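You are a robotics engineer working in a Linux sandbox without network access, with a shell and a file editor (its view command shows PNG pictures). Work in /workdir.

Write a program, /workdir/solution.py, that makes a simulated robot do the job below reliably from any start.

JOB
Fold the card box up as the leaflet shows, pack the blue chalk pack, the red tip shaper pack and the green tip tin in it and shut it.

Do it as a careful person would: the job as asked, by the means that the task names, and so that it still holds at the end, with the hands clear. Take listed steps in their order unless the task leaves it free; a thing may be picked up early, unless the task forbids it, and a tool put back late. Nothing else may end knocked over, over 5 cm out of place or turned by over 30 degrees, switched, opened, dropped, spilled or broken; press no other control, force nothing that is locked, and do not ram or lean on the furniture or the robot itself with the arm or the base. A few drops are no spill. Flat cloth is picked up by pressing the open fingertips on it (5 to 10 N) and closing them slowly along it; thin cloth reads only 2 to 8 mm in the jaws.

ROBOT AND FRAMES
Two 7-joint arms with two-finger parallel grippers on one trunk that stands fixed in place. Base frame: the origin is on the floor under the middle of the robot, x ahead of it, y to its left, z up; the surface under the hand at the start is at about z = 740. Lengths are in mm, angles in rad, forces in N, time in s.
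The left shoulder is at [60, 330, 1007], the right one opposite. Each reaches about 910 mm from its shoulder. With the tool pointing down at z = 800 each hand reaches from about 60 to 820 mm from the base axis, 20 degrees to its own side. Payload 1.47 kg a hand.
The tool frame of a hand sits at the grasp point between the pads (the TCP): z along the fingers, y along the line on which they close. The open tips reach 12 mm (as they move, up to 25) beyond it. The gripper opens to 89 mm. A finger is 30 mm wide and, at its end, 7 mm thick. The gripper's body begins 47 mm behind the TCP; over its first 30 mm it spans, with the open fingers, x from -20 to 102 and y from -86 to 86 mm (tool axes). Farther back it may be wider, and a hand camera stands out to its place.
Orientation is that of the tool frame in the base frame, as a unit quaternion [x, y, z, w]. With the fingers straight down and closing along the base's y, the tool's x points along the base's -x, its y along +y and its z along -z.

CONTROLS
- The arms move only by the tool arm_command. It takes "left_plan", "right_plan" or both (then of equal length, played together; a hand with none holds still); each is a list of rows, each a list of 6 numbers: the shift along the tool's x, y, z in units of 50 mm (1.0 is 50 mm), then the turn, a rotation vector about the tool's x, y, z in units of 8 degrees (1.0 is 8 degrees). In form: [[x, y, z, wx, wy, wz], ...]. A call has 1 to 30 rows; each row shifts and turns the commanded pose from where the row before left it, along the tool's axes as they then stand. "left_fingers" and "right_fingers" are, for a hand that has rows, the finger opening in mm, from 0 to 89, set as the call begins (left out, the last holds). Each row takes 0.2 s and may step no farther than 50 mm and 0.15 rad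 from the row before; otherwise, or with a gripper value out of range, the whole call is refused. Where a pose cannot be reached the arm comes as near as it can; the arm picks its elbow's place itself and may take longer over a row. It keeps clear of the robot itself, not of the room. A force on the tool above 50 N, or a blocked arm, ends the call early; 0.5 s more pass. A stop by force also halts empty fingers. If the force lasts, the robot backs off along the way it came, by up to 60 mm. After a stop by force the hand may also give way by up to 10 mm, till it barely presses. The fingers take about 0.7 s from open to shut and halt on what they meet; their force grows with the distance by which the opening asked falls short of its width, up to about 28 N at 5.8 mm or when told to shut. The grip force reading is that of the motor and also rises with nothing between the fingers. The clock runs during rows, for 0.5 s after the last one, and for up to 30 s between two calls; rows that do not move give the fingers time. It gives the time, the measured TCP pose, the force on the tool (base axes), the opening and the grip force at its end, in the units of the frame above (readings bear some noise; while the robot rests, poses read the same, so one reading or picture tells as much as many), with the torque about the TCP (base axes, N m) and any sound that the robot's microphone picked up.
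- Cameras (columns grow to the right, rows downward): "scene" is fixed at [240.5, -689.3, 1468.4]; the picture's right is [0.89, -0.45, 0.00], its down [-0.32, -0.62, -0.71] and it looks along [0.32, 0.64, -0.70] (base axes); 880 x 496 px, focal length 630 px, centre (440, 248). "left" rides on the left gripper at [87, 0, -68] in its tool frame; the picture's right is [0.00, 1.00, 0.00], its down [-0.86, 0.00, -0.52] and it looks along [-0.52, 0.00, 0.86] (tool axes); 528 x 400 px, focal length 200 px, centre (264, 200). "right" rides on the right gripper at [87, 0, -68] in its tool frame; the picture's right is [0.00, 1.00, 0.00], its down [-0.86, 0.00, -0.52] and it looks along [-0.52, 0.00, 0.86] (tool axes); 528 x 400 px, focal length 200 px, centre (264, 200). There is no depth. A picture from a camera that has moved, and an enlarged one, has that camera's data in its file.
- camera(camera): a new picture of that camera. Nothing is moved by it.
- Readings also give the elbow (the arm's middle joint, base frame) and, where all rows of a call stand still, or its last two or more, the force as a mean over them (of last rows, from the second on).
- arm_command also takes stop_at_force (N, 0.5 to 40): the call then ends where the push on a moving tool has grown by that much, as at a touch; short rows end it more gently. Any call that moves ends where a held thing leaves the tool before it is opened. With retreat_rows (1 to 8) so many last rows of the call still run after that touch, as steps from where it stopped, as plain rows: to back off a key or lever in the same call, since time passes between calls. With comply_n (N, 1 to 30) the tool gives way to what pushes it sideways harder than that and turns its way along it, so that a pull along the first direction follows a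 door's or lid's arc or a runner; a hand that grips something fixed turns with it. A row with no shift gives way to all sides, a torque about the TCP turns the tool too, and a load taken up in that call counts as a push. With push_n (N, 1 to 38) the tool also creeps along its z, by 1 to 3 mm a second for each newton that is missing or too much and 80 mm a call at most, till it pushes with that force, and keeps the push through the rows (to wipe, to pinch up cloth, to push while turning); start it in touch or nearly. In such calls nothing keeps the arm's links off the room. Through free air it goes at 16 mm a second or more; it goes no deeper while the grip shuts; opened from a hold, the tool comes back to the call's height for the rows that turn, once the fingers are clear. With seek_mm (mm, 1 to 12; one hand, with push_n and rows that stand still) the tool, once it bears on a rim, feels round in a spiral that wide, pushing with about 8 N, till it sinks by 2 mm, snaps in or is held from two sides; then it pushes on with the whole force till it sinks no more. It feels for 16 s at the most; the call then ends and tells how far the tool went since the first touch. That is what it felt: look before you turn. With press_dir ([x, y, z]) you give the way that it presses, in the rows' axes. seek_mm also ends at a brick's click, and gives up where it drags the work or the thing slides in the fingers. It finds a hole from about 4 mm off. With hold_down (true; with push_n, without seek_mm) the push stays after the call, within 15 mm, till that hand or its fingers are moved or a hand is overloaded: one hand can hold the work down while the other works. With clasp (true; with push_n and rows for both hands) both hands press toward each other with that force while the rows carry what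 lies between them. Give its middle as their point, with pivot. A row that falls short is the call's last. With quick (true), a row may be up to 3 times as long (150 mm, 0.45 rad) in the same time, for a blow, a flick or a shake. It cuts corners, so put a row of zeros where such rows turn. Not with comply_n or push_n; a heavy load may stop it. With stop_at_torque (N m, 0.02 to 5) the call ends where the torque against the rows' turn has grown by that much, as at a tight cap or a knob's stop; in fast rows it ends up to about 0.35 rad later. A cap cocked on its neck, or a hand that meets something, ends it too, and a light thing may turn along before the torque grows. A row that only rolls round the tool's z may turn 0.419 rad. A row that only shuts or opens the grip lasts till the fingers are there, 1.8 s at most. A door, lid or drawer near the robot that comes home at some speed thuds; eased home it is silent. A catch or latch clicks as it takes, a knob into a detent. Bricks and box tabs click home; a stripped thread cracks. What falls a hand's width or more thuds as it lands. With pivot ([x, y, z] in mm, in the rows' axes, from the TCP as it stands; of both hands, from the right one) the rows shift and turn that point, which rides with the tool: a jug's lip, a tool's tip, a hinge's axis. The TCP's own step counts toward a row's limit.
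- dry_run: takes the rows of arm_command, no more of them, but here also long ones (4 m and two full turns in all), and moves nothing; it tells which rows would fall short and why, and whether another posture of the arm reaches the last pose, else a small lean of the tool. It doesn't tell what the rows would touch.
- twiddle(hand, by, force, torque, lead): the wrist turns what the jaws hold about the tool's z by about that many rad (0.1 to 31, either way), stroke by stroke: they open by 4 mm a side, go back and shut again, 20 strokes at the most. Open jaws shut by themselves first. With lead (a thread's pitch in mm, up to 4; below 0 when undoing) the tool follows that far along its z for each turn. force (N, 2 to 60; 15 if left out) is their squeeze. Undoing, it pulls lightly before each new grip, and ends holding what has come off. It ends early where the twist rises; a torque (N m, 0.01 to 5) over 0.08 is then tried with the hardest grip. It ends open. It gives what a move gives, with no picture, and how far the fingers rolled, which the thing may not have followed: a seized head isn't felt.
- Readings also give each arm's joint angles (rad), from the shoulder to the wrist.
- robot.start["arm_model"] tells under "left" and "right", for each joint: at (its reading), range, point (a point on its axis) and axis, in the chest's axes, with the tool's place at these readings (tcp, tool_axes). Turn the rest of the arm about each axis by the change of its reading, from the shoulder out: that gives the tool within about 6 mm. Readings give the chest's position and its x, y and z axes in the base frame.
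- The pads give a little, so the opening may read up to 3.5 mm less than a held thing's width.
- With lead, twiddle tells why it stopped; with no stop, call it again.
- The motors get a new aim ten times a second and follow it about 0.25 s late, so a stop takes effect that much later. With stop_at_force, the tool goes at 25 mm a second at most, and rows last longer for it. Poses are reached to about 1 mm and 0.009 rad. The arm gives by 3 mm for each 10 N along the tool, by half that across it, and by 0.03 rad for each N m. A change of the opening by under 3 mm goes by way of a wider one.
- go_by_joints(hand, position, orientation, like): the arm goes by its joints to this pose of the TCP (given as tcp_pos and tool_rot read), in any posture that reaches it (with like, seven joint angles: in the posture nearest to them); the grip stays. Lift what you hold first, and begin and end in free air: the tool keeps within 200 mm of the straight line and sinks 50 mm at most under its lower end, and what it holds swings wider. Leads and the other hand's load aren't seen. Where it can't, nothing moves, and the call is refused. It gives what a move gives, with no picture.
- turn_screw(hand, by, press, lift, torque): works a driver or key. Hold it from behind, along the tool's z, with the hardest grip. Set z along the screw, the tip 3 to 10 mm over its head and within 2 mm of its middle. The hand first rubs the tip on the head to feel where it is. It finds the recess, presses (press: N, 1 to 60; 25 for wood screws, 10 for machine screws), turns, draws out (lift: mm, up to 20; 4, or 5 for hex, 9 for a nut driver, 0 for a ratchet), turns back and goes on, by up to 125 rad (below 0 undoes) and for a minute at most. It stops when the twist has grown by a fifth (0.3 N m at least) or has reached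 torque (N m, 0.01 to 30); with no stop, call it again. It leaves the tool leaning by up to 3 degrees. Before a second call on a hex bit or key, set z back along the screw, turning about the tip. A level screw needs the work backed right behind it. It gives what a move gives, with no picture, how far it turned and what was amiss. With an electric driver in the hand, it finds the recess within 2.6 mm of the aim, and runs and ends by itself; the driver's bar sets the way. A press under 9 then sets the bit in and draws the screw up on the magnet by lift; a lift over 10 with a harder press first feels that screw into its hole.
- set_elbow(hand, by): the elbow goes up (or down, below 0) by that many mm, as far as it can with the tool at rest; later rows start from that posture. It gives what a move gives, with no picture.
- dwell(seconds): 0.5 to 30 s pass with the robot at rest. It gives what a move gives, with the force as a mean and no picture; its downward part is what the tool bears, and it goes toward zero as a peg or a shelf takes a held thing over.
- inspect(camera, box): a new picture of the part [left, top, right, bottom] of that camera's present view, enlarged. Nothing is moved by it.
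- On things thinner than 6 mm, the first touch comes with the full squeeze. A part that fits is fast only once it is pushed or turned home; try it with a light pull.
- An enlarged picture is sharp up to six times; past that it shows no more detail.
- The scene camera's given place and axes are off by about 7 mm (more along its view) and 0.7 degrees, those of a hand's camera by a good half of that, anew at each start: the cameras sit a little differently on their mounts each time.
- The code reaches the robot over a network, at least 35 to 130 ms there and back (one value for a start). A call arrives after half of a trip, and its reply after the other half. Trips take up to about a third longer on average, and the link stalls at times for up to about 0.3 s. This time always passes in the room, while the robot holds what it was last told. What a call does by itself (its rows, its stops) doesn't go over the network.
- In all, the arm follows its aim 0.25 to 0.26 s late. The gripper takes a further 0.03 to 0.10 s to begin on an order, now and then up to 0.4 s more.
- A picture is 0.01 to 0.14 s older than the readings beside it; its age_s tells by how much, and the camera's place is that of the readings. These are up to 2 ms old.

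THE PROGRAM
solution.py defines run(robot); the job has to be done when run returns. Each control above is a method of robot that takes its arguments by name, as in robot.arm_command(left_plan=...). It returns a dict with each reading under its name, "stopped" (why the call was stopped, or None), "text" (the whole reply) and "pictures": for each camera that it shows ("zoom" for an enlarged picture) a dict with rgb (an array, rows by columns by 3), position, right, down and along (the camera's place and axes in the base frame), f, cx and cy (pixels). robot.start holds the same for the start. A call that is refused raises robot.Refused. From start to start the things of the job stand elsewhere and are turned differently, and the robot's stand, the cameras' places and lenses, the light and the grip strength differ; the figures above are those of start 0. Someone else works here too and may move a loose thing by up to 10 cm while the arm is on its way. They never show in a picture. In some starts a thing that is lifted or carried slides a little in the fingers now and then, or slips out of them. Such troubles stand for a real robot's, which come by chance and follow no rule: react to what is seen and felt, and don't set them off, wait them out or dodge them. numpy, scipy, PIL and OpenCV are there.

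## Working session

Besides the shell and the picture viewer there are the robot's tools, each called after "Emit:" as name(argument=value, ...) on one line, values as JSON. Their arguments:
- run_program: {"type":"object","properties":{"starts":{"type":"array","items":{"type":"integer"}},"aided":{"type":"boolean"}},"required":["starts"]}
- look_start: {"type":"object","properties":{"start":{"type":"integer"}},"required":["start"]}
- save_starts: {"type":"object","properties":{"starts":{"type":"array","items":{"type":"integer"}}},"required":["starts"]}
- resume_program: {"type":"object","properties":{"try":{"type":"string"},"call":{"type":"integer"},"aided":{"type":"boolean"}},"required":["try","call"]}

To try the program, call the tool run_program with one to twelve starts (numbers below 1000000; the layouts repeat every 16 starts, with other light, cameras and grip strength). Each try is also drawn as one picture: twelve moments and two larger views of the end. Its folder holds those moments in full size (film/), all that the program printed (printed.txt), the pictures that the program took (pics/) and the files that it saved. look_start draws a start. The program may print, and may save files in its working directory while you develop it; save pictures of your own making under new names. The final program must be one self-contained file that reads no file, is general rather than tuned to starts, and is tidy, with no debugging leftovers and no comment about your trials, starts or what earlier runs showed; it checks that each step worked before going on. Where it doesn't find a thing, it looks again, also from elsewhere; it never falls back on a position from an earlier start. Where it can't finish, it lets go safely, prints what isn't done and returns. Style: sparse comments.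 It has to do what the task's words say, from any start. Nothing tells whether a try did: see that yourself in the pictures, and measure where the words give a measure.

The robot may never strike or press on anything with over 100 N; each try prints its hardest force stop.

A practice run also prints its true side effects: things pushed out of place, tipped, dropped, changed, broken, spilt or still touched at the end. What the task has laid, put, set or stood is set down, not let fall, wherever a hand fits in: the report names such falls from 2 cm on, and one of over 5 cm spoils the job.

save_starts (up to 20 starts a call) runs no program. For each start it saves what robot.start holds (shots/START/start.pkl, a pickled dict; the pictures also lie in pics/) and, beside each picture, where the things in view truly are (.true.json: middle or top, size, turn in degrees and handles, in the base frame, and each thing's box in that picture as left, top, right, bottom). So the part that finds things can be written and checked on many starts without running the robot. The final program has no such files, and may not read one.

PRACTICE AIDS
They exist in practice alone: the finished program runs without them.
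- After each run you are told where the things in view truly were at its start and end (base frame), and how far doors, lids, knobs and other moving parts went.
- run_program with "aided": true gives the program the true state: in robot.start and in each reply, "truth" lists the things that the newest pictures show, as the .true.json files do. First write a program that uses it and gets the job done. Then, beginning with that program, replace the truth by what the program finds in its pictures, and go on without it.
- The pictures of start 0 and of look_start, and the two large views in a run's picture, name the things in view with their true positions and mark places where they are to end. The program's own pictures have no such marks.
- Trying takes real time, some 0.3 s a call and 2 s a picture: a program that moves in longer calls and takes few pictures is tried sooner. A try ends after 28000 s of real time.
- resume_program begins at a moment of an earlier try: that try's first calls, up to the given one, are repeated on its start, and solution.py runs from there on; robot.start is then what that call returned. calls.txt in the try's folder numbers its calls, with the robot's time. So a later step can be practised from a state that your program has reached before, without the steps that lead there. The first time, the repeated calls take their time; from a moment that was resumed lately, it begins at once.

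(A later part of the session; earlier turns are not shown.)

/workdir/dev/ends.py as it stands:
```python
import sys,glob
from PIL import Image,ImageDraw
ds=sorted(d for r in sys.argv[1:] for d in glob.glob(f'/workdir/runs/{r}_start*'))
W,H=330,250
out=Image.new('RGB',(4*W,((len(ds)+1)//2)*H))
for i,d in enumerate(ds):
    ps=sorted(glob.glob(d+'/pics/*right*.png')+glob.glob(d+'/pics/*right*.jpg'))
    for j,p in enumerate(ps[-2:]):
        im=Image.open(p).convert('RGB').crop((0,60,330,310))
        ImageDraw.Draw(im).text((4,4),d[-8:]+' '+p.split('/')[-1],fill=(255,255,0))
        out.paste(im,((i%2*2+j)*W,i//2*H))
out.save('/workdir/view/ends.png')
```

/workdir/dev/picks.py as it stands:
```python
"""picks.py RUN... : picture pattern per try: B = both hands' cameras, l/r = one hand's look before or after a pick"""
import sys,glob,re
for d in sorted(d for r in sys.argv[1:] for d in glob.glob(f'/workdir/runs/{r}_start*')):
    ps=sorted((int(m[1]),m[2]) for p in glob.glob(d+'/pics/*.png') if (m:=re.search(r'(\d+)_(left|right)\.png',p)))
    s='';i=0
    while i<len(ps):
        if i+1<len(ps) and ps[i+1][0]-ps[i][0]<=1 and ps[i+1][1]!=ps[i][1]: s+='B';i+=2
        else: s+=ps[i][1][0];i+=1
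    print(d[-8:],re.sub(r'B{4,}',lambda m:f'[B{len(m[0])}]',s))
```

Emit:
run_program(starts=[512,513,514,517,519,520,521,522,524,525])

```text
start 512: the program ran to its end; ended at 932 s after 510 calls; force stops 0; side effects: none; picture: runs/059_start512/film.png
truly, at the start (base frame, mm): card box middle [521.0, -88.0, 741.0], turned 36.0 degrees; blue chalk pack middle [609.0, 143.0, 752.0], turned 163.0 degrees; card box inside top [520.0, -86.0, 743.0], turned 36.0 degrees; red tip shaper pack middle [686.0, 60.0, 750.0], turned -17.0 degrees; green tip tin middle [413.0, -307.0, 749.0], turned -142.0 degrees; card box left front ear middle [487.0, -224.0, 741.0], turned to -0.0 degrees (shut 90.0, open 0.0); card box inner wall middle [602.0, -199.0, 741.0], turned to 0.0 degrees (shut 90.0, open 0.0); card box wall top middle [588.0, -179.0, 741.0], turned to -0.0 degrees (shut 90.0, open 0.0); cracked ferrule middle [583.0, -525.0, 759.0], turned -90.0 degrees; screw-on tip middle [536.0, -525.0, 755.0], turned -90.0 degrees; card box right lid wing middle [498.0, 111.0, 741.0], turned to 0.0 degrees (shut 90.0, open 0.0); card box lid flap middle [374.0, 114.0, 741.0], turned to 0.0 degrees (shut 90.0, open 0.0); card box front wall middle [573.0, -159.0, 741.0], turned to -0.0 degrees (shut 90.0, open 0.0); card box lid middle [420.0, 51.0, 741.0], turned to -0.0 degrees (shut 90.0, open 0.0); tip parts board middle [558.0, -550.0, 747.0], turned -90.0 degrees; card box right back ear middle [557.0, 47.0, 741.0], turned to 0.0 degrees (shut 90.0, open 0.0)
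truly, at the end (base frame, mm): card box inside top [457.0, -13.0, 743.0], turned -89.0 degrees; card box left lid wing middle [458.0, 67.0, 767.0], turned to 96.6 degrees (shut 90.0, open 0.0); card box right lid wing middle [461.0, -93.0, 767.0], turned to 96.8 degrees (shut 90.0, open 0.0); card box left side middle [453.0, 73.0, 763.0], turned to 91.6 degrees (shut 90.0, open 0.0); card box right side middle [456.0, -99.0, 763.0], turned to 90.4 degrees (shut 90.0, open 0.0); card box right back ear middle [519.0, -74.0, 763.0], turned to 89.4 degrees (shut 90.0, open 0.0); card box lid middle [462.0, -13.0, 783.0], turned to 94.3 degrees (shut 90.0, open 0.0); card box back wall middle [523.0, -12.0, 763.0], turned to 87.2 degrees (shut 90.0, open 0.0); card box wall top middle [391.0, -14.0, 785.0], turned to 82.7 degrees (shut 90.0, open 0.0); card box lid flap middle [400.0, -14.0, 764.0], turned to 85.2 degrees (shut 90.0, open 0.0); card box inner wall middle [395.0, -14.0, 764.0], turned to 96.3 degrees (shut 90.0, open 0.0); card box front wall middle [388.0, -14.0, 763.0], turned to 89.4 degrees (shut 90.0, open 0.0); screw-on tip middle [536.0, -525.0, 755.0], turned -90.0 degrees; cracked ferrule middle [583.0, -525.0, 759.0], turned -90.0 degrees; tip parts board middle [558.0, -550.0, 747.0], turned -90.0 degrees
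truly, parts that move: card box left front ear turns from 90 (shut) to 0 (open) degrees: -0 at the start, -78.6 to 152.1 on the way, 89.6 at the end; card box inner wall turns from 90 (shut) to 0 (open) degrees: 0 at the start, 0 to 110.8 on the way, 96.3 at the end; card box wall top turns from 90 (shut) to 0 (open) degrees: -0 at the start, -0 to 98.2 on the way, 82.7 at the end; card box right lid wing turns from 90 (shut) to 0 (open) degrees: 0 at the start, -0.3 to 172 on the way, 96.8 at the end; card box lid flap turns from 90 (shut) to 0 (open) degrees: 0 at the start, 0 to 110.2 on the way, 85.2 at the end; card box front wall turns from 90 (shut) to 0 (open) degrees: -0 at the start, -1.8 to 90.8 on the way, 89.4 at the end; card box lid turns from 90 (shut) to 0 (open) degrees: -0 at the start, -0.3 to 94.3 on the way, 94.3 at the end; card box right back ear turns from 90 (shut) to 0 (open) degrees: 0 at the start, -78.9 to 151.2 on the way, 89.4 at the end
The box is folded, packed and shut.

start 513: the program ran to its end; ended at 975 s after 527 calls; force stops 0; side effects: none; picture: runs/059_start513/film.png
truly, at the start (base frame, mm): card box middle [654.0, 9.0, 741.0], turned 154.0 degrees; blue chalk pack middle [467.0, 137.0, 752.0], turned -106.0 degrees; card box inside top [653.0, 7.0, 743.0], turned 154.0 degrees; red tip shaper pack middle [665.0, 334.0, 750.0], turned -111.0 degrees; green tip tin middle [456.0, 57.0, 749.0], turned -151.0 degrees; card box right front ear middle [596.0, 137.0, 741.0], turned to -0.0 degrees (shut 90.0, open 0.0); card box right lid wing middle [490.0, -105.0, 741.0], turned to 0.0 degrees (shut 90.0, open 0.0); card box right side middle [556.0, 56.0, 741.0], turned to 0.0 degrees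 (shut 90.0, open 0.0); card box lid flap middle [545.0, -216.0, 741.0], turned to 0.0 degrees (shut 90.0, open 0.0); card box right back ear middle [518.0, -23.0, 741.0], turned to 0.0 degrees (shut 90.0, open 0.0); card box lid middle [579.0, -145.0, 741.0], turned to -0.0 degrees (shut 90.0, open 0.0); card box back wall middle [615.0, -71.0, 741.0], turned to -0.0 degrees (shut 90.0, open 0.0); card box inner wall middle [714.0, 133.0, 741.0], turned to 0.0 degrees (shut 90.0, open 0.0); card box wall top middle [703.0, 111.0, 741.0], turned to -0.0 degrees (shut 90.0, open 0.0); card box front wall middle [692.0, 88.0, 741.0], turned to -0.0 degrees (shut 90.0, open 0.0); card box left lid wing middle [666.0, -190.0, 741.0], turned to 0.0 degrees (shut 90.0, open 0.0)
truly, at the end (base frame, mm): card box inside top [478.0, 15.0, 743.0], turned -88.0 degrees; card box right lid wing middle [484.0, -65.0, 767.0], turned to 95.9 degrees (shut 90.0, open 0.0); card box right side middle [480.0, -71.0, 763.0], turned to 91.5 degrees (shut 90.0, open 0.0); card box left lid wing middle [478.0, 95.0, 767.0], turned to 96.1 degrees (shut 90.0, open 0.0); card box left side middle [473.0, 101.0, 763.0], turned to 91.4 degrees (shut 90.0, open 0.0); card box lid middle [484.0, 15.0, 783.0], turned to 94.4 degrees (shut 90.0, open 0.0); card box back wall middle [544.0, 17.0, 763.0], turned to 87.2 degrees (shut 90.0, open 0.0); card box wall top middle [413.0, 12.0, 785.0], turned to 82.4 degrees (shut 90.0, open 0.0); screw-on tip middle [586.0, -375.0, 755.0], turned -90.0 degrees; card box inner wall middle [417.0, 12.0, 764.0], turned to 96.6 degrees (shut 90.0, open 0.0); card box front wall middle [410.0, 12.0, 763.0], turned to 89.4 degrees (shut 90.0, open 0.0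); cracked ferrule middle [633.0, -375.0, 759.0], turned -90.0 degrees; tip parts board middle [608.0, -400.0, 747.0], turned -90.0 degrees; brass collar middle [586.0, -425.0, 753.0], turned -90.0 degrees; new ferrule middle [633.0, -425.0, 759.0], turned -90.0 degrees
truly, parts that move: card box right front ear turns from 90 (shut) to 0 (open) degrees: -0 at the start, -78.9 to 150.9 on the way, 89.6 at the end; card box right lid wing turns from 90 (shut) to 0 (open) degrees: 0 at the start, -0.1 to 172 on the way, 95.9 at the end; card box right side turns from 90 (shut) to 0 (open) degrees: 0 at the start, -0.1 to 160.8 on the way, 91.5 at the end; card box lid flap turns from 90 (shut) to 0 (open) degrees: 0 at the start, 0 to 112.7 on the way, 85.2 at the end; card box right back ear turns from 90 (shut) to 0 (open) degrees: 0 at the start, -78.9 to 147.4 on the way, 89.4 at the end; card box lid turns from 90 (shut) to 0 (open) degrees: -0 at the start, -0.3 to 94.4 on the way, 94.4 at the end; card box back wall turns from 90 (shut) to 0 (open) degrees: -0 at the start, -1.2 to 90.6 on the way, 87.2 at the end; card box inner wall turns from 90 (shut) to 0 (open) degrees: 0 at the start, 0 to 111.9 on the way, 96.6 at the end
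The box is folded, packed and shut.

start 514: the program ran to its end; ended at 891 s after 438 calls; force stops 0; side effects: none; picture: runs/059_start514/film.png
truly, at the start (base frame, mm): card box middle [566.0, -44.0, 741.0], turned -120.0 degrees; blue chalk pack middle [523.0, 148.0, 752.0], turned -53.0 degrees; card box inside top [567.0, -44.0, 743.0], turned -120.0 degrees; red tip shaper pack middle [529.0, 213.0, 750.0], turned 7.0 degrees; green tip tin middle [506.0, -253.0, 749.0], turned 109.0 degrees; card box left front ear middle [541.0, 95.0, 741.0], turned to -0.0 degrees (shut 90.0, open 0.0); card box inner wall middle [447.0, 25.0, 741.0], turned to -0.0 degrees (shut 90.0, open 0.0); card box wall top middle [468.0, 13.0, 741.0], turned to -0.0 degrees (shut 90.0, open 0.0); card box left side middle [620.0, 50.0, 741.0], turned to 0.0 degrees (shut 90.0, open 0.0); card box front wall middle [489.0, 0.0, 741.0], turned to -0.0 degrees (shut 90.0, open 0.0); card box right front ear middle [434.0, -92.0, 741.0], turned to -0.0 degrees (shut 90.0, open 0.0); card box right side middle [512.0, -137.0, 741.0], turned to 0.0 degrees (shut 90.0, open 0.0); card box right back ear middle [588.0, -181.0, 741.0], turned to 0.0 degrees (shut 90.0, open 0.0); card box left back ear middle [696.0, 6.0, 741.0], turned to 0.0 degrees (shut 90.0, open 0.0); card box back wall middle [642.0, -87.0, 741.0], turned to 0.0 degrees (shut 90.0, open 0.0); card box right lid wing middle [668.0, -215.0, 741.0], turned to 0.0 degrees (shut 90.0, open 0.0)
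truly, at the end (base frame, mm): card box middle [451.0, 10.0, 741.0], turned -89.0 degrees; card box inside top [453.0, 10.0, 743.0], turned -89.0 degrees; card box left lid wing middle [454.0, 91.0, 770.0], turned to 95.3 degrees (shut 90.0, open 0.0); card box right lid wing middle [457.0, -70.0, 770.0], turned to 95.8 degrees (shut 90.0, open 0.0); card box left side middle [450.0, 96.0, 763.0], turned to 91.3 degrees (shut 90.0, open 0.0); card box right side middle [453.0, -76.0, 763.0], turned to 90.1 degrees (shut 90.0, open 0.0); card box right back ear middle [516.0, -51.0, 763.0], turned to 89.3 degrees (shut 90.0, open 0.0); card box lid middle [459.0, 10.0, 786.0], turned to 91.3 degrees (shut 90.0, open 0.0); card box back wall middle [519.0, 11.0, 763.0], turned to 86.9 degrees (shut 90.0, open 0.0); card box wall top middle [388.0, 9.0, 785.0], turned to 82.0 degrees (shut 90.0, open 0.0); card box lid flap middle [396.0, 9.0, 771.0], turned to 87.8 degrees (shut 90.0, open 0.0); card box inner wall middle [392.0, 9.0, 764.0], turned to 97.0 degrees (shut 90.0, open 0.0); card box front wall middle [385.0, 9.0, 763.0], turned to 89.4 degrees (shut 90.0, open 0.0); screw-on tip middle [536.0, -475.0, 755.0], turned -90.0 degrees; cracked ferrule middle [583.0, -475.0, 759.0], turned -90.0 degrees; tip parts board middle [558.0, -500.0, 747.0], turned -90.0 degrees
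truly, parts that move: card box left front ear turns from 90 (shut) to 0 (open) degrees: -0 at the start, -78.9 to 149.3 on the way, 89.6 at the end; card box inner wall turns from 90 (shut) to 0 (open) degrees: -0 at the start, -0 to 110.2 on the way, 97 at the end; card box wall top turns from 90 (shut) to 0 (open) degrees: -0 at the start, -0 to 98 on the way, 82 at the end; card box left side turns from 90 (shut) to 0 (open) degrees: 0 at the start, -0.1 to 160.8 on the way, 91.3 at the end; card box front wall turns from 90 (shut) to 0 (open) degrees: -0 at the start, -0.3 to 90.7 on the way, 89.4 at the end; card box right front ear turns from 90 (shut) to 0 (open) degrees: -0 at the start, -78.9 to 146.6 on the way, 89.5 at the end; card box right side turns from 90 (shut) to 0 (open) degrees: 0 at the start, 0 to 160.8 on the way, 90.1 at the end; card box right back ear turns from 90 (shut) to 0 (open) degrees: 0 at the start, -78.9 to 154.7 on the way, 89.3 at the end
The box is folded, packed and shut.

start 517: the program ran to its end; ended at 905 s after 433 calls; force stops 0; side effects: none; picture: runs/059_start517/film.png
truly, at the start (base frame, mm): card box middle [532.0, -31.0, 741.0], turned -111.0 degrees; blue chalk pack middle [534.0, 220.0, 752.0], turned -111.0 degrees; card box inside top [534.0, -31.0, 743.0], turned -111.0 degrees; red tip shaper pack middle [737.0, 153.0, 750.0], turned -128.0 degrees; green tip tin middle [572.0, -231.0, 749.0], turned -48.0 degrees; card box left front ear middle [487.0, 103.0, 741.0], turned to -0.0 degrees (shut 90.0, open 0.0); card box right side middle [493.0, -132.0, 741.0], turned to 0.0 degrees (shut 90.0, open 0.0); card box right front ear middle [409.0, -99.0, 741.0], turned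 to -0.0 degrees (shut 90.0, open 0.0); card box inner wall middle [404.0, 19.0, 741.0], turned to -0.0 degrees (shut 90.0, open 0.0); card box right back ear middle [575.0, -163.0, 741.0], turned to 0.0 degrees (shut 90.0, open 0.0); card box wall top middle [427.0, 10.0, 741.0], turned to -0.0 degrees (shut 90.0, open 0.0); card box front wall middle [450.0, 1.0, 741.0], turned to -0.0 degrees (shut 90.0, open 0.0); card box left side middle [571.0, 70.0, 741.0], turned to 0.0 degrees (shut 90.0, open 0.0); card box back wall middle [614.0, -63.0, 741.0], turned to -0.0 degrees (shut 90.0, open 0.0); card box right lid wing middle [659.0, -185.0, 741.0], turned to 0.0 degrees (shut 90.0, open 0.0); card box left back ear middle [653.0, 38.0, 741.0], turned to 0.0 degrees (shut 90.0, open 0.0)
truly, at the end (base frame, mm): card box inside top [481.0, 17.0, 743.0], turned -89.0 degrees; card box right lid wing middle [485.0, -63.0, 768.0], turned to 95.9 degrees (shut 90.0, open 0.0); card box left lid wing middle [483.0, 98.0, 768.0], turned to 96.2 degrees (shut 90.0, open 0.0); card box right side middle [480.0, -69.0, 763.0], turned to 90.5 degrees (shut 90.0, open 0.0); card box left side middle [478.0, 104.0, 763.0], turned to 90.8 degrees (shut 90.0, open 0.0); card box right back ear middle [543.0, -44.0, 763.0], turned to 89.4 degrees (shut 90.0, open 0.0); card box lid middle [486.0, 17.0, 783.0], turned to 93.8 degrees (shut 90.0, open 0.0); card box back wall middle [547.0, 18.0, 763.0], turned to 87.1 degrees (shut 90.0, open 0.0); card box wall top middle [416.0, 17.0, 785.0], turned to 81.6 degrees (shut 90.0, open 0.0); card box lid flap middle [424.0, 17.0, 765.0], turned to 85.7 degrees (shut 90.0, open 0.0); card box inner wall middle [419.0, 17.0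, 764.0], turned to 97.4 degrees (shut 90.0, open 0.0); card box front wall middle [412.0, 17.0, 763.0], turned to 89.4 degrees (shut 90.0, open 0.0); screw-on tip middle [586.0, -475.0, 755.0], turned -90.0 degrees; tip parts board middle [608.0, -500.0, 747.0], turned -90.0 degrees
truly, parts that move: card box left front ear turns from 90 (shut) to 0 (open) degrees: -0 at the start, -78.9 to 148.7 on the way, 89.6 at the end; card box right side turns from 90 (shut) to 0 (open) degrees: 0 at the start, 0 to 160.9 on the way, 90.5 at the end; card box right front ear turns from 90 (shut) to 0 (open) degrees: -0 at the start, -78.9 to 147.7 on the way, 89.6 at the end; card box inner wall turns from 90 (shut) to 0 (open) degrees: -0 at the start, -0 to 111.6 on the way, 97.4 at the end; card box right back ear turns from 90 (shut) to 0 (open) degrees: 0 at the start, -78.9 to 152 on the way, 89.4 at the end; card box wall top turns from 90 (shut) to 0 (open) degrees: -0 at the start, -0 to 98.6 on the way, 81.6 at the end; card box front wall turns from 90 (shut) to 0 (open) degrees: -0 at the start, -0.2 to 90.8 on the way, 89.4 at the end; card box left side turns from 90 (shut) to 0 (open) degrees: 0 at the start, 0 to 160.8 on the way, 90.8 at the end
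The box is folded, packed and shut.

start 519: the program ran to its end; ended at 930 s after 468 calls; force stops 0; side effects: none; picture: runs/059_start519/film.png
truly, at the start (base frame, mm): card box middle [427.0, -62.0, 741.0], turned -92.0 degrees; blue chalk pack middle [393.0, 121.0, 752.0], turned -178.0 degrees; card box inside top [429.0, -62.0, 743.0], turned -92.0 degrees; red tip shaper pack middle [639.0, 150.0, 750.0], turned -134.0 degrees; green tip tin middle [407.0, -271.0, 749.0], turned 95.0 degrees; card box left side middle [430.0, 47.0, 741.0], turned to 0.0 degrees (shut 90.0, open 0.0); card box left back ear middle [518.0, 44.0, 741.0], turned to 0.0 degrees (shut 90.0, open 0.0); card box left front ear middle [340.0, 49.0, 741.0], turned to -0.0 degrees (shut 90.0, open 0.0); card box left lid wing middle [604.0, 31.0, 741.0], turned to 0.0 degrees (shut 90.0, open 0.0); card box right side middle [424.0, -170.0, 741.0], turned to 0.0 degrees (shut 90.0, open 0.0); card box right back ear middle [512.0, -172.0, 741.0], turned to 0.0 degrees (shut 90.0, open 0.0); card box right front ear middle [334.0, -167.0, 741.0], turned to -0.0 degrees (shut 90.0, open 0.0); card box back wall middle [515.0, -64.0, 741.0], turned to -0.0 degrees (shut 90.0, open 0.0); card box front wall middle [339.0, -59.0, 741.0], turned to -0.0 degrees (shut 90.0, open 0.0); card box right lid wing middle [598.0, -165.0, 741.0], turned to 0.0 degrees (shut 90.0, open 0.0); card box lid middle [598.0, -67.0, 741.0], turned to -0.0 degrees (shut 90.0, open 0.0)
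truly, at the end (base frame, mm): card box middle [460.0, 5.0, 741.0], turned -91.0 degrees; card box inside top [462.0, 5.0, 743.0], turned -91.0 degrees; card box left lid wing middle [466.0, 86.0, 770.0], turned to 95.9 degrees (shut 90.0, open 0.0); card box right lid wing middle [462.0, -75.0, 770.0], turned to 96.5 degrees (shut 90.0, open 0.0); card box left side middle [462.0, 92.0, 763.0], turned to 90.2 degrees (shut 90.0, open 0.0); card box right side middle [458.0, -81.0, 763.0], turned to 91.6 degrees (shut 90.0, open 0.0); card box lid middle [467.0, 5.0, 786.0], turned to 91.7 degrees (shut 90.0, open 0.0); card box back wall middle [528.0, 4.0, 763.0], turned to 86.9 degrees (shut 90.0, open 0.0); card box wall top middle [397.0, 7.0, 785.0], turned to 81.0 degrees (shut 90.0, open 0.0); card box lid flap middle [405.0, 7.0, 770.0], turned to 87.5 degrees (shut 90.0, open 0.0); card box inner wall middle [400.0, 7.0, 764.0], turned to 97.9 degrees (shut 90.0, open 0.0); card box front wall middle [393.0, 7.0, 763.0], turned to 89.4 degrees (shut 90.0, open 0.0); cracked ferrule middle [533.0, -525.0, 759.0], turned -90.0 degrees; screw-on tip middle [486.0, -525.0, 755.0], turned -90.0 degrees; box leaflet middle [894.0, -78.0, 873.0], turned -90.0 degrees; tip parts board middle [508.0, -550.0, 747.0], turned -90.0 degrees
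truly, parts that move: card box left side turns from 90 (shut) to 0 (open) degrees: 0 at the start, -0.1 to 160.7 on the way, 90.2 at the end; card box left back ear turns from 90 (shut) to 0 (open) degrees: 0 at the start, -78.9 to 151.6 on the way, 89.3 at the end; card box left front ear turns from 90 (shut) to 0 (open) degrees: -0 at the start, -78.9 to 147.7 on the way, 89.6 at the end; card box left lid wing turns from 90 (shut) to 0 (open) degrees: 0 at the start, -0.8 to 172 on the way, 95.9 at the end; card box right side turns from 90 (shut) to 0 (open) degrees: 0 at the start, 0 to 160.8 on the way, 91.6 at the end; card box right back ear turns from 90 (shut) to 0 (open) degrees: 0 at the start, -78.9 to 151.2 on the way, 89.4 at the end; card box right front ear turns from 90 (shut) to 0 (open) degrees: -0 at the start, -78.9 to 150.1 on the way, 89.6 at the end; card box back wall turns from 90 (shut) to 0 (open) degrees: -0 at the start, -1.2 to 90.6 on the way, 86.9 at the end
The box is folded, packed and shut.

start 520: the program ran to its end; ended at 918 s after 462 calls; force stops 0; side effects: none; picture: runs/059_start520/film.png
truly, at the start (base frame, mm): card box middle [474.0, 47.0, 741.0], turned -106.0 degrees; blue chalk pack middle [541.0, 319.0, 752.0], turned 165.0 degrees; card box inside top [476.0, 46.0, 743.0], turned -106.0 degrees; red tip shaper pack middle [666.0, 177.0, 750.0], turned -167.0 degrees; green tip tin middle [542.0, -169.0, 749.0], turned 100.0 degrees; card box right front ear middle [357.0, -31.0, 741.0], turned to -0.0 degrees (shut 90.0, open 0.0); card box right side middle [444.0, -57.0, 741.0], turned to 0.0 degrees (shut 90.0, open 0.0); card box front wall middle [389.0, 72.0, 741.0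], turned to -0.0 degrees (shut 90.0, open 0.0); card box right back ear middle [528.0, -82.0, 741.0], turned to 0.0 degrees (shut 90.0, open 0.0); card box wall top middle [366.0, 79.0, 741.0], turned to -0.0 degrees (shut 90.0, open 0.0); card box left front ear middle [418.0, 176.0, 741.0], turned to -0.0 degrees (shut 90.0, open 0.0); card box inner wall middle [342.0, 86.0, 741.0], turned to 0.0 degrees (shut 90.0, open 0.0); card box back wall middle [559.0, 22.0, 741.0], turned to -0.0 degrees (shut 90.0, open 0.0); card box left side middle [505.0, 150.0, 741.0], turned to 0.0 degrees (shut 90.0, open 0.0); card box right lid wing middle [613.0, -97.0, 741.0], turned to 0.0 degrees (shut 90.0, open 0.0); card box lid middle [638.0, -2.0, 741.0], turned to -0.0 degrees (shut 90.0, open 0.0)
truly, at the end (base frame, mm): card box middle [453.0, -27.0, 741.0], turned -90.0 degrees; card box inside top [455.0, -27.0, 743.0], turned -90.0 degrees; card box left lid wing middle [458.0, 54.0, 768.0], turned to 95.3 degrees (shut 90.0, open 0.0); card box right lid wing middle [457.0, -107.0, 768.0], turned to 96.5 degrees (shut 90.0, open 0.0); card box left side middle [454.0, 60.0, 763.0], turned to 90.0 degrees (shut 90.0, open 0.0); card box right side middle [452.0, -113.0, 763.0], turned to 90.0 degrees (shut 90.0, open 0.0); card box left back ear middle [517.0, 35.0, 763.0], turned to 89.3 degrees (shut 90.0, open 0.0); cracked ferrule middle [533.0, -375.0, 759.0], turned -90.0 degrees; screw-on tip middle [486.0, -375.0, 755.0], turned -90.0 degrees; card box lid middle [460.0, -27.0, 784.0], turned to 93.6 degrees (shut 90.0, open 0.0); card box back wall middle [521.0, -27.0, 763.0], turned to 87.1 degrees (shut 90.0, open 0.0); tip parts board middle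 [508.0, -400.0, 747.0], turned -90.0 degrees; card box wall top middle [389.0, -26.0, 785.0], turned to 81.6 degrees (shut 90.0, open 0.0); new ferrule middle [533.0, -425.0, 759.0], turned -90.0 degrees; card box lid flap middle [398.0, -26.0, 766.0], turned to 85.9 degrees (shut 90.0, open 0.0); brass collar middle [486.0, -425.0, 753.0], turned -90.0 degrees
truly, parts that move: card box right front ear turns from 90 (shut) to 0 (open) degrees: -0 at the start, -78.9 to 141.6 on the way, 89.5 at the end; card box right side turns from 90 (shut) to 0 (open) degrees: 0 at the start, -0.1 to 160.8 on the way, 90 at the end; card box front wall turns from 90 (shut) to 0 (open) degrees: -0 at the start, -0.5 to 90.8 on the way, 89.4 at the end; card box right back ear turns from 90 (shut) to 0 (open) degrees: 0 at the start, -78.9 to 148.1 on the way, 89.3 at the end; card box wall top turns from 90 (shut) to 0 (open) degrees: -0 at the start, -0 to 97.8 on the way, 81.6 at the end; card box left front ear turns from 90 (shut) to 0 (open) degrees: -0 at the start, -78.9 to 147.3 on the way, 89.5 at the end; card box inner wall turns from 90 (shut) to 0 (open) degrees: 0 at the start, 0 to 112.6 on the way, 97.4 at the end; card box back wall turns from 90 (shut) to 0 (open) degrees: -0 at the start, -1.2 to 90.6 on the way, 87.1 at the end
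The box is folded, packed and shut.

start 521: the program ran to its end; ended at 900 s after 443 calls; force stops 0; side effects: none; picture: runs/059_start521/film.png
truly, at the start (base frame, mm): card box middle [473.0, -139.0, 741.0], turned 29.0 degrees; blue chalk pack middle [628.0, 120.0, 752.0], turned 89.0 degrees; card box inside top [472.0, -138.0, 743.0], turned 29.0 degrees; red tip shaper pack middle [636.0, 235.0, 750.0], turned -56.0 degrees; green tip tin middle [563.0, -385.0, 749.0], turned -93.0 degrees; card box right lid wing middle [474.0, 61.0, 741.0], turned to 0.0 degrees (shut 90.0, open 0.0); card box right back ear middle [525.0, -10.0, 741.0], turned to 0.0 degrees (shut 90.0, open 0.0); card box left side middle [379.0, -192.0, 741.0], turned to 0.0 degrees (shut 90.0, open 0.0); card box left front ear middle [423.0, -270.0, 741.0], turned to -0.0 degrees (shut 90.0, open 0.0); card box lid middle [390.0, 11.0, 741.0], turned to -0.0 degrees (shut 90.0, open 0.0); card box front wall middle [516.0, -216.0, 741.0], turned to -0.0 degrees (shut 90.0, open 0.0); card box lid flap middle [352.0, 79.0, 741.0], turned to 0.0 degrees (shut 90.0, open 0.0); card box wall top middle [528.0, -238.0, 741.0], turned to -0.0 degrees (shut 90.0, open 0.0); card box back wall middle [430.0, -62.0, 741.0], turned to -0.0 degrees (shut 90.0, open 0.0); card box left back ear middle [336.0, -115.0, 741.0], turned to 0.0 degrees (shut 90.0, open 0.0); card box right side middle [568.0, -87.0, 741.0], turned to 0.0 degrees (shut 90.0, open 0.0)
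truly, at the end (base frame, mm): card box inside top [454.0, 1.0, 743.0], turned -92.0 degrees; card box right lid wing middle [455.0, -80.0, 768.0], turned to 96.3 degrees (shut 90.0, open 0.0); card box left lid wing middle [460.0, 81.0, 768.0], turned to 96.0 degrees (shut 90.0, open 0.0); card box right side middle [450.0, -85.0, 763.0], turned to 91.6 degrees (shut 90.0, open 0.0); card box left side middle [456.0, 87.0, 763.0], turned to 90.7 degrees (shut 90.0, open 0.0); card box lid middle [460.0, 1.0, 784.0], turned to 93.6 degrees (shut 90.0, open 0.0); card box back wall middle [520.0, -2.0, 763.0], turned to 87.1 degrees (shut 90.0, open 0.0); card box wall top middle [389.0, 3.0, 785.0], turned to 82.0 degrees (shut 90.0, open 0.0); card box lid flap middle [398.0, 3.0, 766.0], turned to 85.9 degrees (shut 90.0, open 0.0); card box inner wall middle [393.0, 3.0, 764.0], turned to 97.0 degrees (shut 90.0, open 0.0); card box front wall middle [386.0, 3.0, 763.0], turned to 89.4 degrees (shut 90.0, open 0.0); cracked ferrule middle [533.0, -475.0, 759.0], turned -90.0 degrees; screw-on tip middle [486.0, -475.0, 755.0], turned -90.0 degrees; tip parts board middle [508.0, -500.0, 747.0], turned -90.0 degrees; new ferrule middle [533.0, -525.0, 759.0], turned -90.0 degrees; brass collar middle [486.0, -525.0, 753.0], turned -90.0 degrees
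truly, parts that move: card box right lid wing turns from 90 (shut) to 0 (open) degrees: 0 at the start, -0.2 to 172 on the way, 96.3 at the end; card box right back ear turns from 90 (shut) to 0 (open) degrees: 0 at the start, -78.9 to 153.7 on the way, 89.4 at the end; card box left side turns from 90 (shut) to 0 (open) degrees: 0 at the start, 0 to 160.7 on the way, 90.7 at the end; card box left front ear turns from 90 (shut) to 0 (open) degrees: -0 at the start, -78.9 to 148.4 on the way, 89.6 at the end; card box lid turns from 90 (shut) to 0 (open) degrees: -0 at the start, -0.3 to 93.6 on the way, 93.6 at the end; card box front wall turns from 90 (shut) to 0 (open) degrees: -0 at the start, -0.2 to 90.7 on the way, 89.4 at the end; card box lid flap turns from 90 (shut) to 0 (open) degrees: 0 at the start, 0 to 106.9 on the way, 85.9 at the end; card box wall top turns from 90 (shut) to 0 (open) degrees: -0 at the start, -0 to 98.1 on the way, 82 at the end
The box is folded, packed and shut.

start 522: the program ran to its end; ended at 851 s after 412 calls; force stops 0; side effects: none; picture: runs/059_start522/film.png
truly, at the start (base frame, mm): card box middle [592.0, -70.0, 741.0], turned -63.0 degrees; blue chalk pack middle [565.0, 193.0, 752.0], turned -69.0 degrees; card box inside top [593.0, -69.0, 743.0], turned -63.0 degrees; red tip shaper pack middle [471.0, 209.0, 750.0], turned -54.0 degrees; green tip tin middle [646.0, -301.0, 749.0], turned 81.0 degrees; card box inner wall middle [469.0, -132.0, 741.0], turned to 0.0 degrees (shut 90.0, open 0.0); card box wall top middle [491.0, -121.0, 741.0], turned to -0.0 degrees (shut 90.0, open 0.0); card box left front ear middle [463.0, -14.0, 741.0], turned to -0.0 degrees (shut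 90.0, open 0.0); card box front wall middle [513.0, -109.0, 741.0], turned to -0.0 degrees (shut 90.0, open 0.0); card box right front ear middle [560.0, -207.0, 741.0], turned to -0.0 degrees (shut 90.0, open 0.0); card box left side middle [543.0, 27.0, 741.0], turned to 0.0 degrees (shut 90.0, open 0.0); card box left back ear middle [622.0, 66.0, 741.0], turned to 0.0 degrees (shut 90.0, open 0.0); card box right side middle [641.0, -166.0, 741.0], turned to 0.0 degrees (shut 90.0, open 0.0)
truly, at the end (base frame, mm): card box inside top [478.0, -13.0, 743.0], turned -89.0 degrees; card box left lid wing middle [479.0, 67.0, 768.0], turned to 96.5 degrees (shut 90.0, open 0.0); card box left side middle [474.0, 73.0, 763.0], turned to 90.8 degrees (shut 90.0, open 0.0); card box right lid wing middle [483.0, -94.0, 768.0], turned to 94.9 degrees (shut 90.0, open 0.0); card box right side middle [478.0, -100.0, 763.0], turned to 90.1 degrees (shut 90.0, open 0.0); card box lid middle [483.0, -13.0, 784.0], turned to 93.1 degrees (shut 90.0, open 0.0); card box back wall middle [544.0, -12.0, 763.0], turned to 87.1 degrees (shut 90.0, open 0.0); card box wall top middle [413.0, -15.0, 785.0], turned to 82.6 degrees (shut 90.0, open 0.0); card box lid flap middle [421.0, -14.0, 767.0], turned to 86.3 degrees (shut 90.0, open 0.0); card box inner wall middle [417.0, -14.0, 764.0], turned to 96.4 degrees (shut 90.0, open 0.0); card box front wall middle [409.0, -15.0, 763.0], turned to 89.4 degrees (shut 90.0, open 0.0); screw-on tip middle [586.0, -475.0, 755.0], turned -90.0 degrees; cracked ferrule middle [633.0, -475.0, 759.0], turned -90.0 degrees; tip parts board middle [608.0, -500.0, 747.0], turned -90.0 degrees; brass collar middle [586.0, -525.0, 753.0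], turned -90.0 degrees
truly, parts that move: card box inner wall turns from 90 (shut) to 0 (open) degrees: 0 at the start, 0 to 111.2 on the way, 96.4 at the end; card box wall top turns from 90 (shut) to 0 (open) degrees: -0 at the start, -0 to 98.1 on the way, 82.6 at the end; card box left front ear turns from 90 (shut) to 0 (open) degrees: -0 at the start, -78.9 to 149 on the way, 89.6 at the end; card box front wall turns from 90 (shut) to 0 (open) degrees: -0 at the start, -0.2 to 90.7 on the way, 89.4 at the end; card box right front ear turns from 90 (shut) to 0 (open) degrees: -0 at the start, -78.9 to 147.2 on the way, 89.5 at the end; card box left side turns from 90 (shut) to 0 (open) degrees: 0 at the start, -0.1 to 160.8 on the way, 90.8 at the end; card box left back ear turns from 90 (shut) to 0 (open) degrees: 0 at the start, -78.9 to 150.6 on the way, 89.4 at the end; card box right side turns from 90 (shut) to 0 (open) degrees: 0 at the start, 0 to 160.8 on the way, 90.1 at the end
The box is folded, packed and shut.

start 524: the program ran to its end; ended at 963 s after 487 calls; force stops 1, the hardest at 50 N; side effects: none; picture: runs/059_start524/film.png
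truly, at the start (base frame, mm): card box middle [390.0, 30.0, 741.0], turned -95.0 degrees; blue chalk pack middle [337.0, 241.0, 752.0], turned 83.0 degrees; card box inside top [392.0, 30.0, 743.0], turned -95.0 degrees; red tip shaper pack middle [619.0, 190.0, 750.0], turned 16.0 degrees; green tip tin middle [412.0, -214.0, 749.0], turned 47.0 degrees; card box left side middle [400.0, 138.0, 741.0], turned to 0.0 degrees (shut 90.0, open 0.0); card box left back ear middle [488.0, 129.0, 741.0], turned to 0.0 degrees (shut 90.0, open 0.0); card box left front ear middle [311.0, 146.0, 741.0], turned to -0.0 degrees (shut 90.0, open 0.0); card box right back ear middle [467.0, -86.0, 741.0], turned to 0.0 degrees (shut 90.0, open 0.0); card box right side middle [380.0, -78.0, 741.0], turned to 0.0 degrees (shut 90.0, open 0.0); card box right lid wing middle [554.0, -84.0, 741.0], turned to 0.0 degrees (shut 90.0, open 0.0); card box left lid wing middle [573.0, 111.0, 741.0], turned to 0.0 degrees (shut 90.0, open 0.0); card box back wall middle [478.0, 22.0, 741.0], turned to -0.0 degrees (shut 90.0, open 0.0); card box front wall middle [302.0, 38.0, 741.0], turned to -0.0 degrees (shut 90.0, open 0.0); card box right front ear middle [290.0, -69.0, 741.0], turned to -0.0 degrees (shut 90.0, open 0.0); card box wall top middle [278.0, 40.0, 741.0], turned to -0.0 degrees (shut 90.0, open 0.0)
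truly, at the end (base frame, mm): card box inside top [460.0, -9.0, 743.0], turned -87.0 degrees; card box right lid wing middle [468.0, -89.0, 769.0], turned to 95.9 degrees (shut 90.0, open 0.0); card box left lid wing middle [458.0, 72.0, 769.0], turned to 95.5 degrees (shut 90.0, open 0.0); card box right side middle [464.0, -95.0, 763.0], turned to 91.4 degrees (shut 90.0, open 0.0); card box left side middle [454.0, 77.0, 763.0], turned to 91.6 degrees (shut 90.0, open 0.0); card box right back ear middle [526.0, -67.0, 762.0], turned to 89.4 degrees (shut 90.0, open 0.0); card box lid middle [466.0, -8.0, 785.0], turned to 92.6 degrees (shut 90.0, open 0.0); card box back wall middle [526.0, -5.0, 763.0], turned to 87.0 degrees (shut 90.0, open 0.0); card box wall top middle [395.0, -13.0, 785.0], turned to 81.6 degrees (shut 90.0, open 0.0); card box lid flap middle [404.0, -12.0, 768.0], turned to 86.8 degrees (shut 90.0, open 0.0); card box inner wall middle [399.0, -12.0, 764.0], turned to 97.3 degrees (shut 90.0, open 0.0); card box front wall middle [392.0, -13.0, 763.0], turned to 89.4 degrees (shut 90.0, open 0.0); cracked ferrule middle [483.0, -475.0, 759.0], turned -90.0 degrees; screw-on tip middle [436.0, -475.0, 755.0], turned -90.0 degrees; tip parts board middle [458.0, -500.0, 747.0], turned -90.0 degrees; new ferrule middle [483.0, -525.0, 759.0], turned -90.0 degrees
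truly, parts that move: card box left side turns from 90 (shut) to 0 (open) degrees: 0 at the start, 0 to 161 on the way, 91.6 at the end; card box left back ear turns from 90 (shut) to 0 (open) degrees: 0 at the start, -78.9 to 151.1 on the way, 89.4 at the end; card box left front ear turns from 90 (shut) to 0 (open) degrees: -0 at the start, -78.9 to 149.1 on the way, 89.6 at the end; card box right back ear turns from 90 (shut) to 0 (open) degrees: 0 at the start, -78.6 to 154.4 on the way, 89.4 at the end; card box right side turns from 90 (shut) to 0 (open) degrees: 0 at the start, -0.1 to 160.7 on the way, 91.4 at the end; card box right lid wing turns from 90 (shut) to 0 (open) degrees: 0 at the start, 0 to 172 on the way, 95.9 at the end; card box left lid wing turns from 90 (shut) to 0 (open) degrees: 0 at the start, 0 to 172 on the way, 95.5 at the end; card box back wall turns from 90 (shut) to 0 (open) degrees: -0 at the start, -1.4 to 90.8 on the way, 87 at the end
The box is folded, packed and shut.

start 525: the program ran to its end; ended at 1044 s after 566 calls; force stops 0; side effects: none; picture: runs/059_start525/film.png
truly, at the start (base frame, mm): card box middle [537.0, 64.0, 741.0], turned -79.0 degrees; blue chalk pack middle [553.0, 269.0, 752.0], turned -137.0 degrees; card box inside top [539.0, 64.0, 743.0], turned -79.0 degrees; red tip shaper pack middle [636.0, 319.0, 750.0], turned 173.0 degrees; green tip tin middle [536.0, -125.0, 749.0], turned -7.0 degrees; card box right side middle [557.0, -42.0, 741.0], turned to 0.0 degrees (shut 90.0, open 0.0); card box right front ear middle [469.0, -59.0, 741.0], turned to -0.0 degrees (shut 90.0, open 0.0); card box right back ear middle [644.0, -26.0, 741.0], turned to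 0.0 degrees (shut 90.0, open 0.0); card box front wall middle [451.0, 47.0, 741.0], turned to -0.0 degrees (shut 90.0, open 0.0); card box wall top middle [426.0, 43.0, 741.0], turned to -0.0 degrees (shut 90.0, open 0.0); card box back wall middle [624.0, 80.0, 741.0], turned to -0.0 degrees (shut 90.0, open 0.0); card box inner wall middle [402.0, 38.0, 741.0], turned to 0.0 degrees (shut 90.0, open 0.0); card box right lid wing middle [727.0, 0.0, 741.0], turned to 0.0 degrees (shut 90.0, open 0.0); card box left side middle [517.0, 170.0, 741.0], turned to 0.0 degrees (shut 90.0, open 0.0); card box left back ear middle [604.0, 186.0, 741.0], turned to 0.0 degrees (shut 90.0, open 0.0); card box lid middle [706.0, 96.0, 741.0], turned to -0.0 degrees (shut 90.0, open 0.0)
truly, at the end (base frame, mm): card box middle [455.0, -17.0, 741.0], turned -89.0 degrees; card box inside top [457.0, -17.0, 743.0], turned -89.0 degrees; card box left lid wing middle [458.0, 63.0, 770.0], turned to 96.5 degrees (shut 90.0, open 0.0); card box right lid wing middle [461.0, -97.0, 770.0], turned to 95.4 degrees (shut 90.0, open 0.0); card box left side middle [454.0, 69.0, 763.0], turned to 91.4 degrees (shut 90.0, open 0.0); card box right side middle [456.0, -103.0, 763.0], turned to 90.1 degrees (shut 90.0, open 0.0); card box right back ear middle [520.0, -78.0, 763.0], turned to 89.3 degrees (shut 90.0, open 0.0); card box lid middle [462.0, -17.0, 786.0], turned to 91.9 degrees (shut 90.0, open 0.0); screw-on tip middle [536.0, -375.0, 755.0], turned -90.0 degrees; cracked ferrule middle [583.0, -375.0, 759.0], turned -90.0 degrees; card box back wall middle [523.0, -16.0, 763.0], turned to 87.0 degrees (shut 90.0, open 0.0); card box wall top middle [392.0, -18.0, 785.0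], turned to 82.8 degrees (shut 90.0, open 0.0); card box lid flap middle [400.0, -18.0, 770.0], turned to 87.3 degrees (shut 90.0, open 0.0); tip parts board middle [558.0, -400.0, 747.0], turned -90.0 degrees; card box inner wall middle [395.0, -18.0, 764.0], turned to 96.2 degrees (shut 90.0, open 0.0); card box front wall middle [388.0, -18.0, 763.0], turned to 89.4 degrees (shut 90.0, open 0.0)
truly, parts that move: card box right side turns from 90 (shut) to 0 (open) degrees: 0 at the start, 0 to 160.8 on the way, 90.1 at the end; card box right front ear turns from 90 (shut) to 0 (open) degrees: -0 at the start, -78.9 to 143.8 on the way, 89.5 at the end; card box right back ear turns from 90 (shut) to 0 (open) degrees: 0 at the start, -78.9 to 149.3 on the way, 89.3 at the end; card box front wall turns from 90 (shut) to 0 (open) degrees: -0 at the start, -0.2 to 90.7 on the way, 89.4 at the end; card box wall top turns from 90 (shut) to 0 (open) degrees: -0 at the start, -0 to 98.3 on the way, 82.8 at the end; card box back wall turns from 90 (shut) to 0 (open) degrees: -0 at the start, -1.2 to 90.7 on the way, 87 at the end; card box inner wall turns from 90 (shut) to 0 (open) degrees: 0 at the start, 0 to 110.6 on the way, 96.2 at the end; card box right lid wing turns from 90 (shut) to 0 (open) degrees: 0 at the start, 0 to 172 on the way, 95.4 at the end
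The box is folded, packed and shut.
```

```bash
cd /workdir; python3 dev/ends.py 059; python3 dev/picks.py 059; cmp solution.py dev/solution_057.py && echo same; grep -n "open(\|pickle\|truth\|import\|#" solution.py
```

```text
start512 [B4]llll[B20]lBlBrBB
start513 [B4]llll[B22]lBlBlBB
start514 [B4]ll[B18]lBlBrBB
start517 BBBrlll[B19]lBlBrBB
start519 [B4]llll[B17]lBlBrBr[B4]rBB
start520 [B4]rrrl[B16]lBlBrBB
start521 [B4]ll[B19]lBlBllBrBB
start522 [B22]lBlBrBB
start524 [B4]rr[B21]lBlBrBB
start525 [B4]rr[B17]lBlBlBllBBlBBlBlBrBB
same
6:import re
7:from collections import namedtuple
9:import cv2
10:import numpy as np
11:from scipy.optimize import least_squares
12:from scipy.spatial.transform import Rotation as Rot
```

View /workdir/view/ends.png

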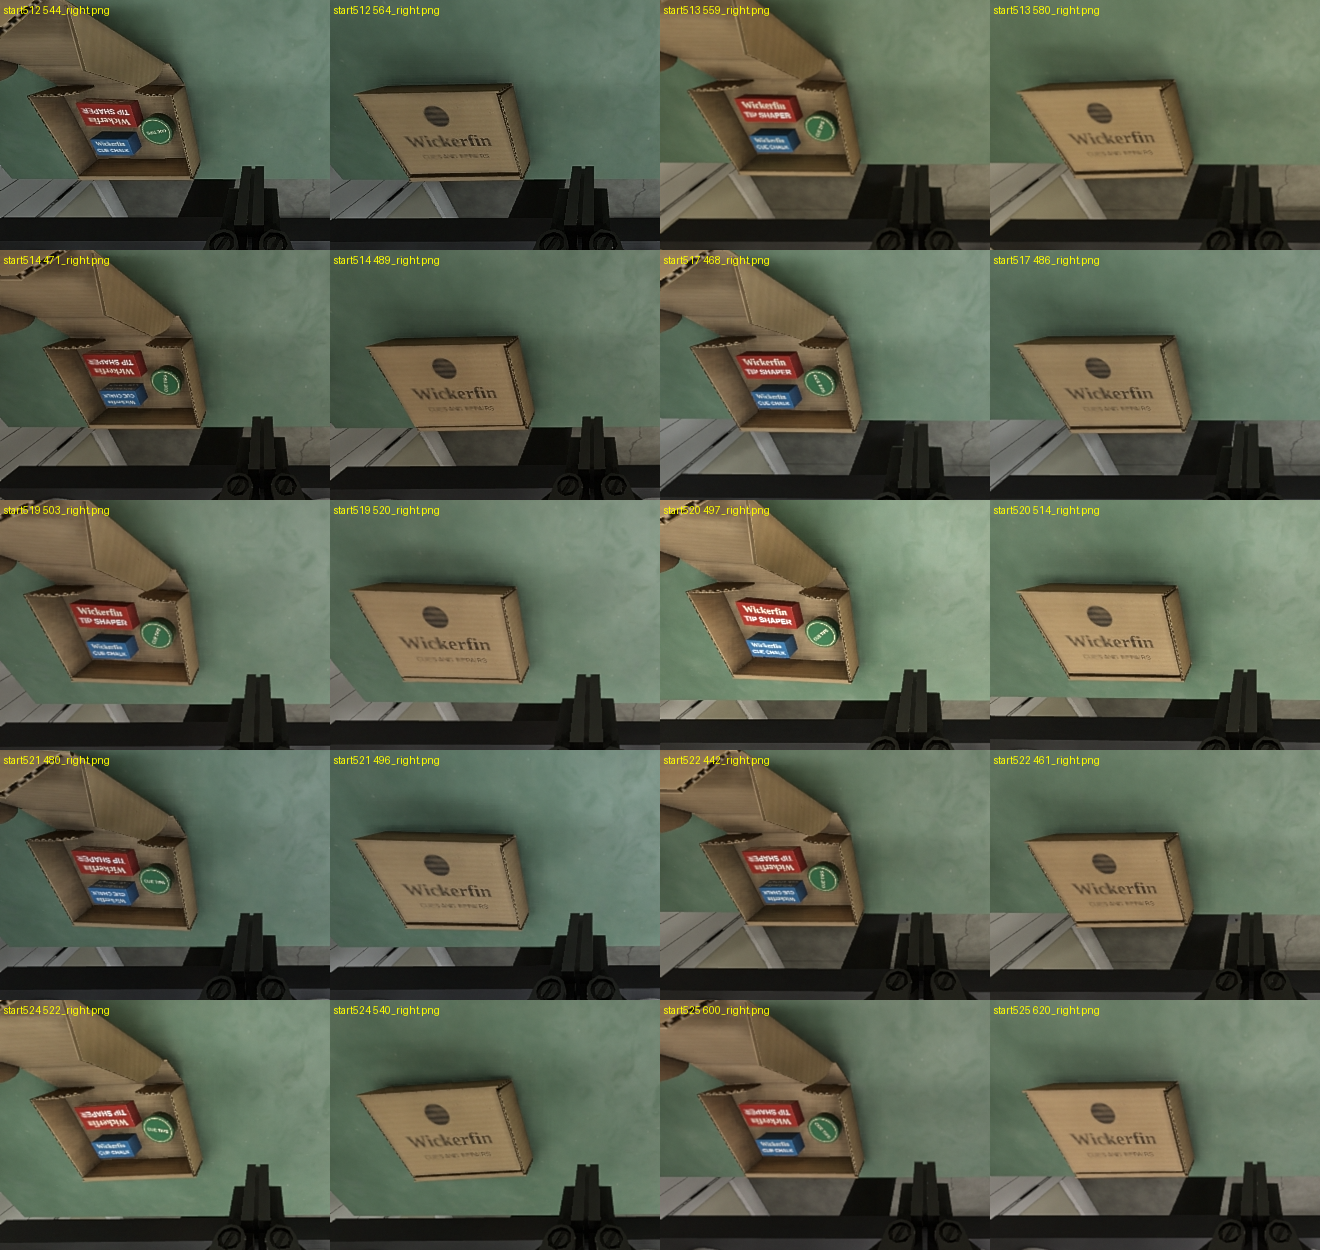

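```bash
cd /workdir; python3 - <<'EOF'
import glob
from PIL import Image,ImageDraw
rows=[('059_start525',14,1),('059_start521',7,2),('057_start334',7,1),('057_start328',7,2)]
W,H=190,144
out=Image.new('RGB',(7*W,5*H));k=0
for d,n,skip in rows:
    ps=sorted(glob.glob(f'runs/{d}/pics/*left*.png'))[-n-skip:-skip]
    for p in ps:
        im=Image.open(p).convert('RGB').resize((W,H),Image.LANCZOS)
        ImageDraw.Draw(im).text((2,2),d[-3:]+' '+p.split('/')[-1][:3],fill=(255,255,0))
        out.paste(im,(k%7*W,k//7*H));k+=1
out.save('view/t.png')
EOF
```

```text
(no output)
```

View /workdir/view/t.png

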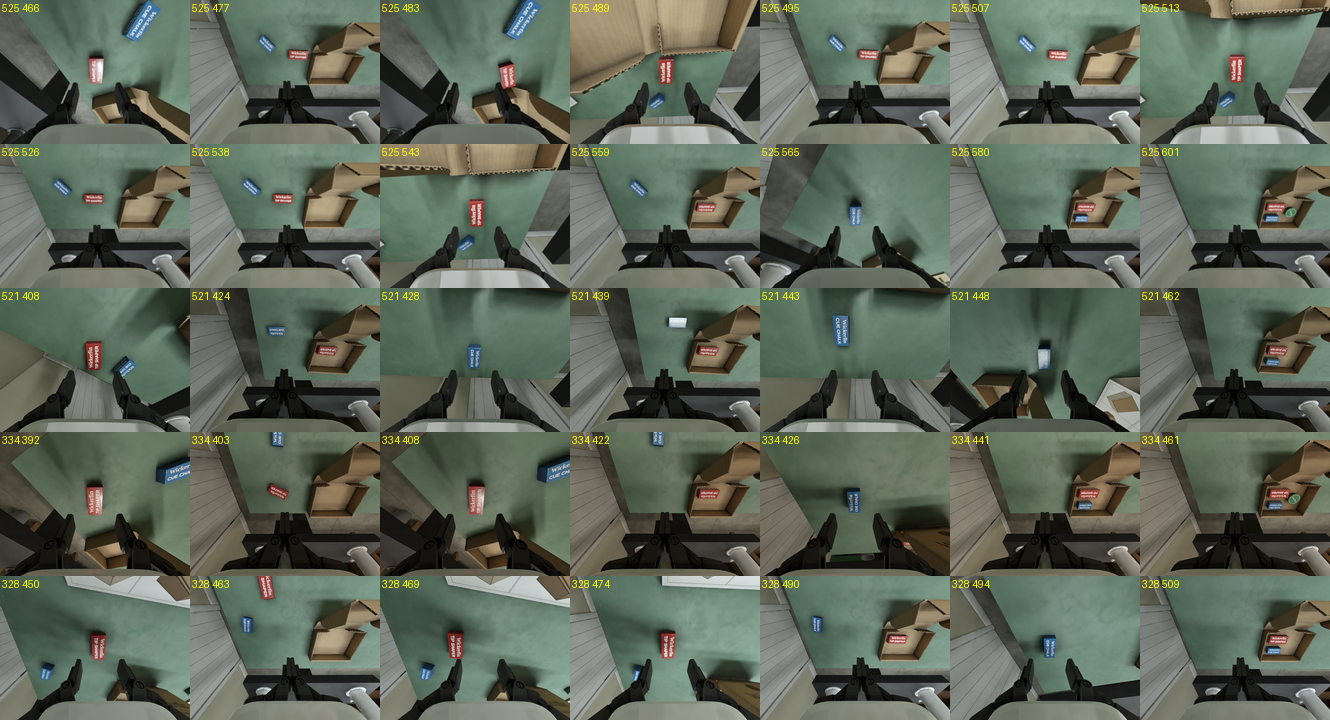

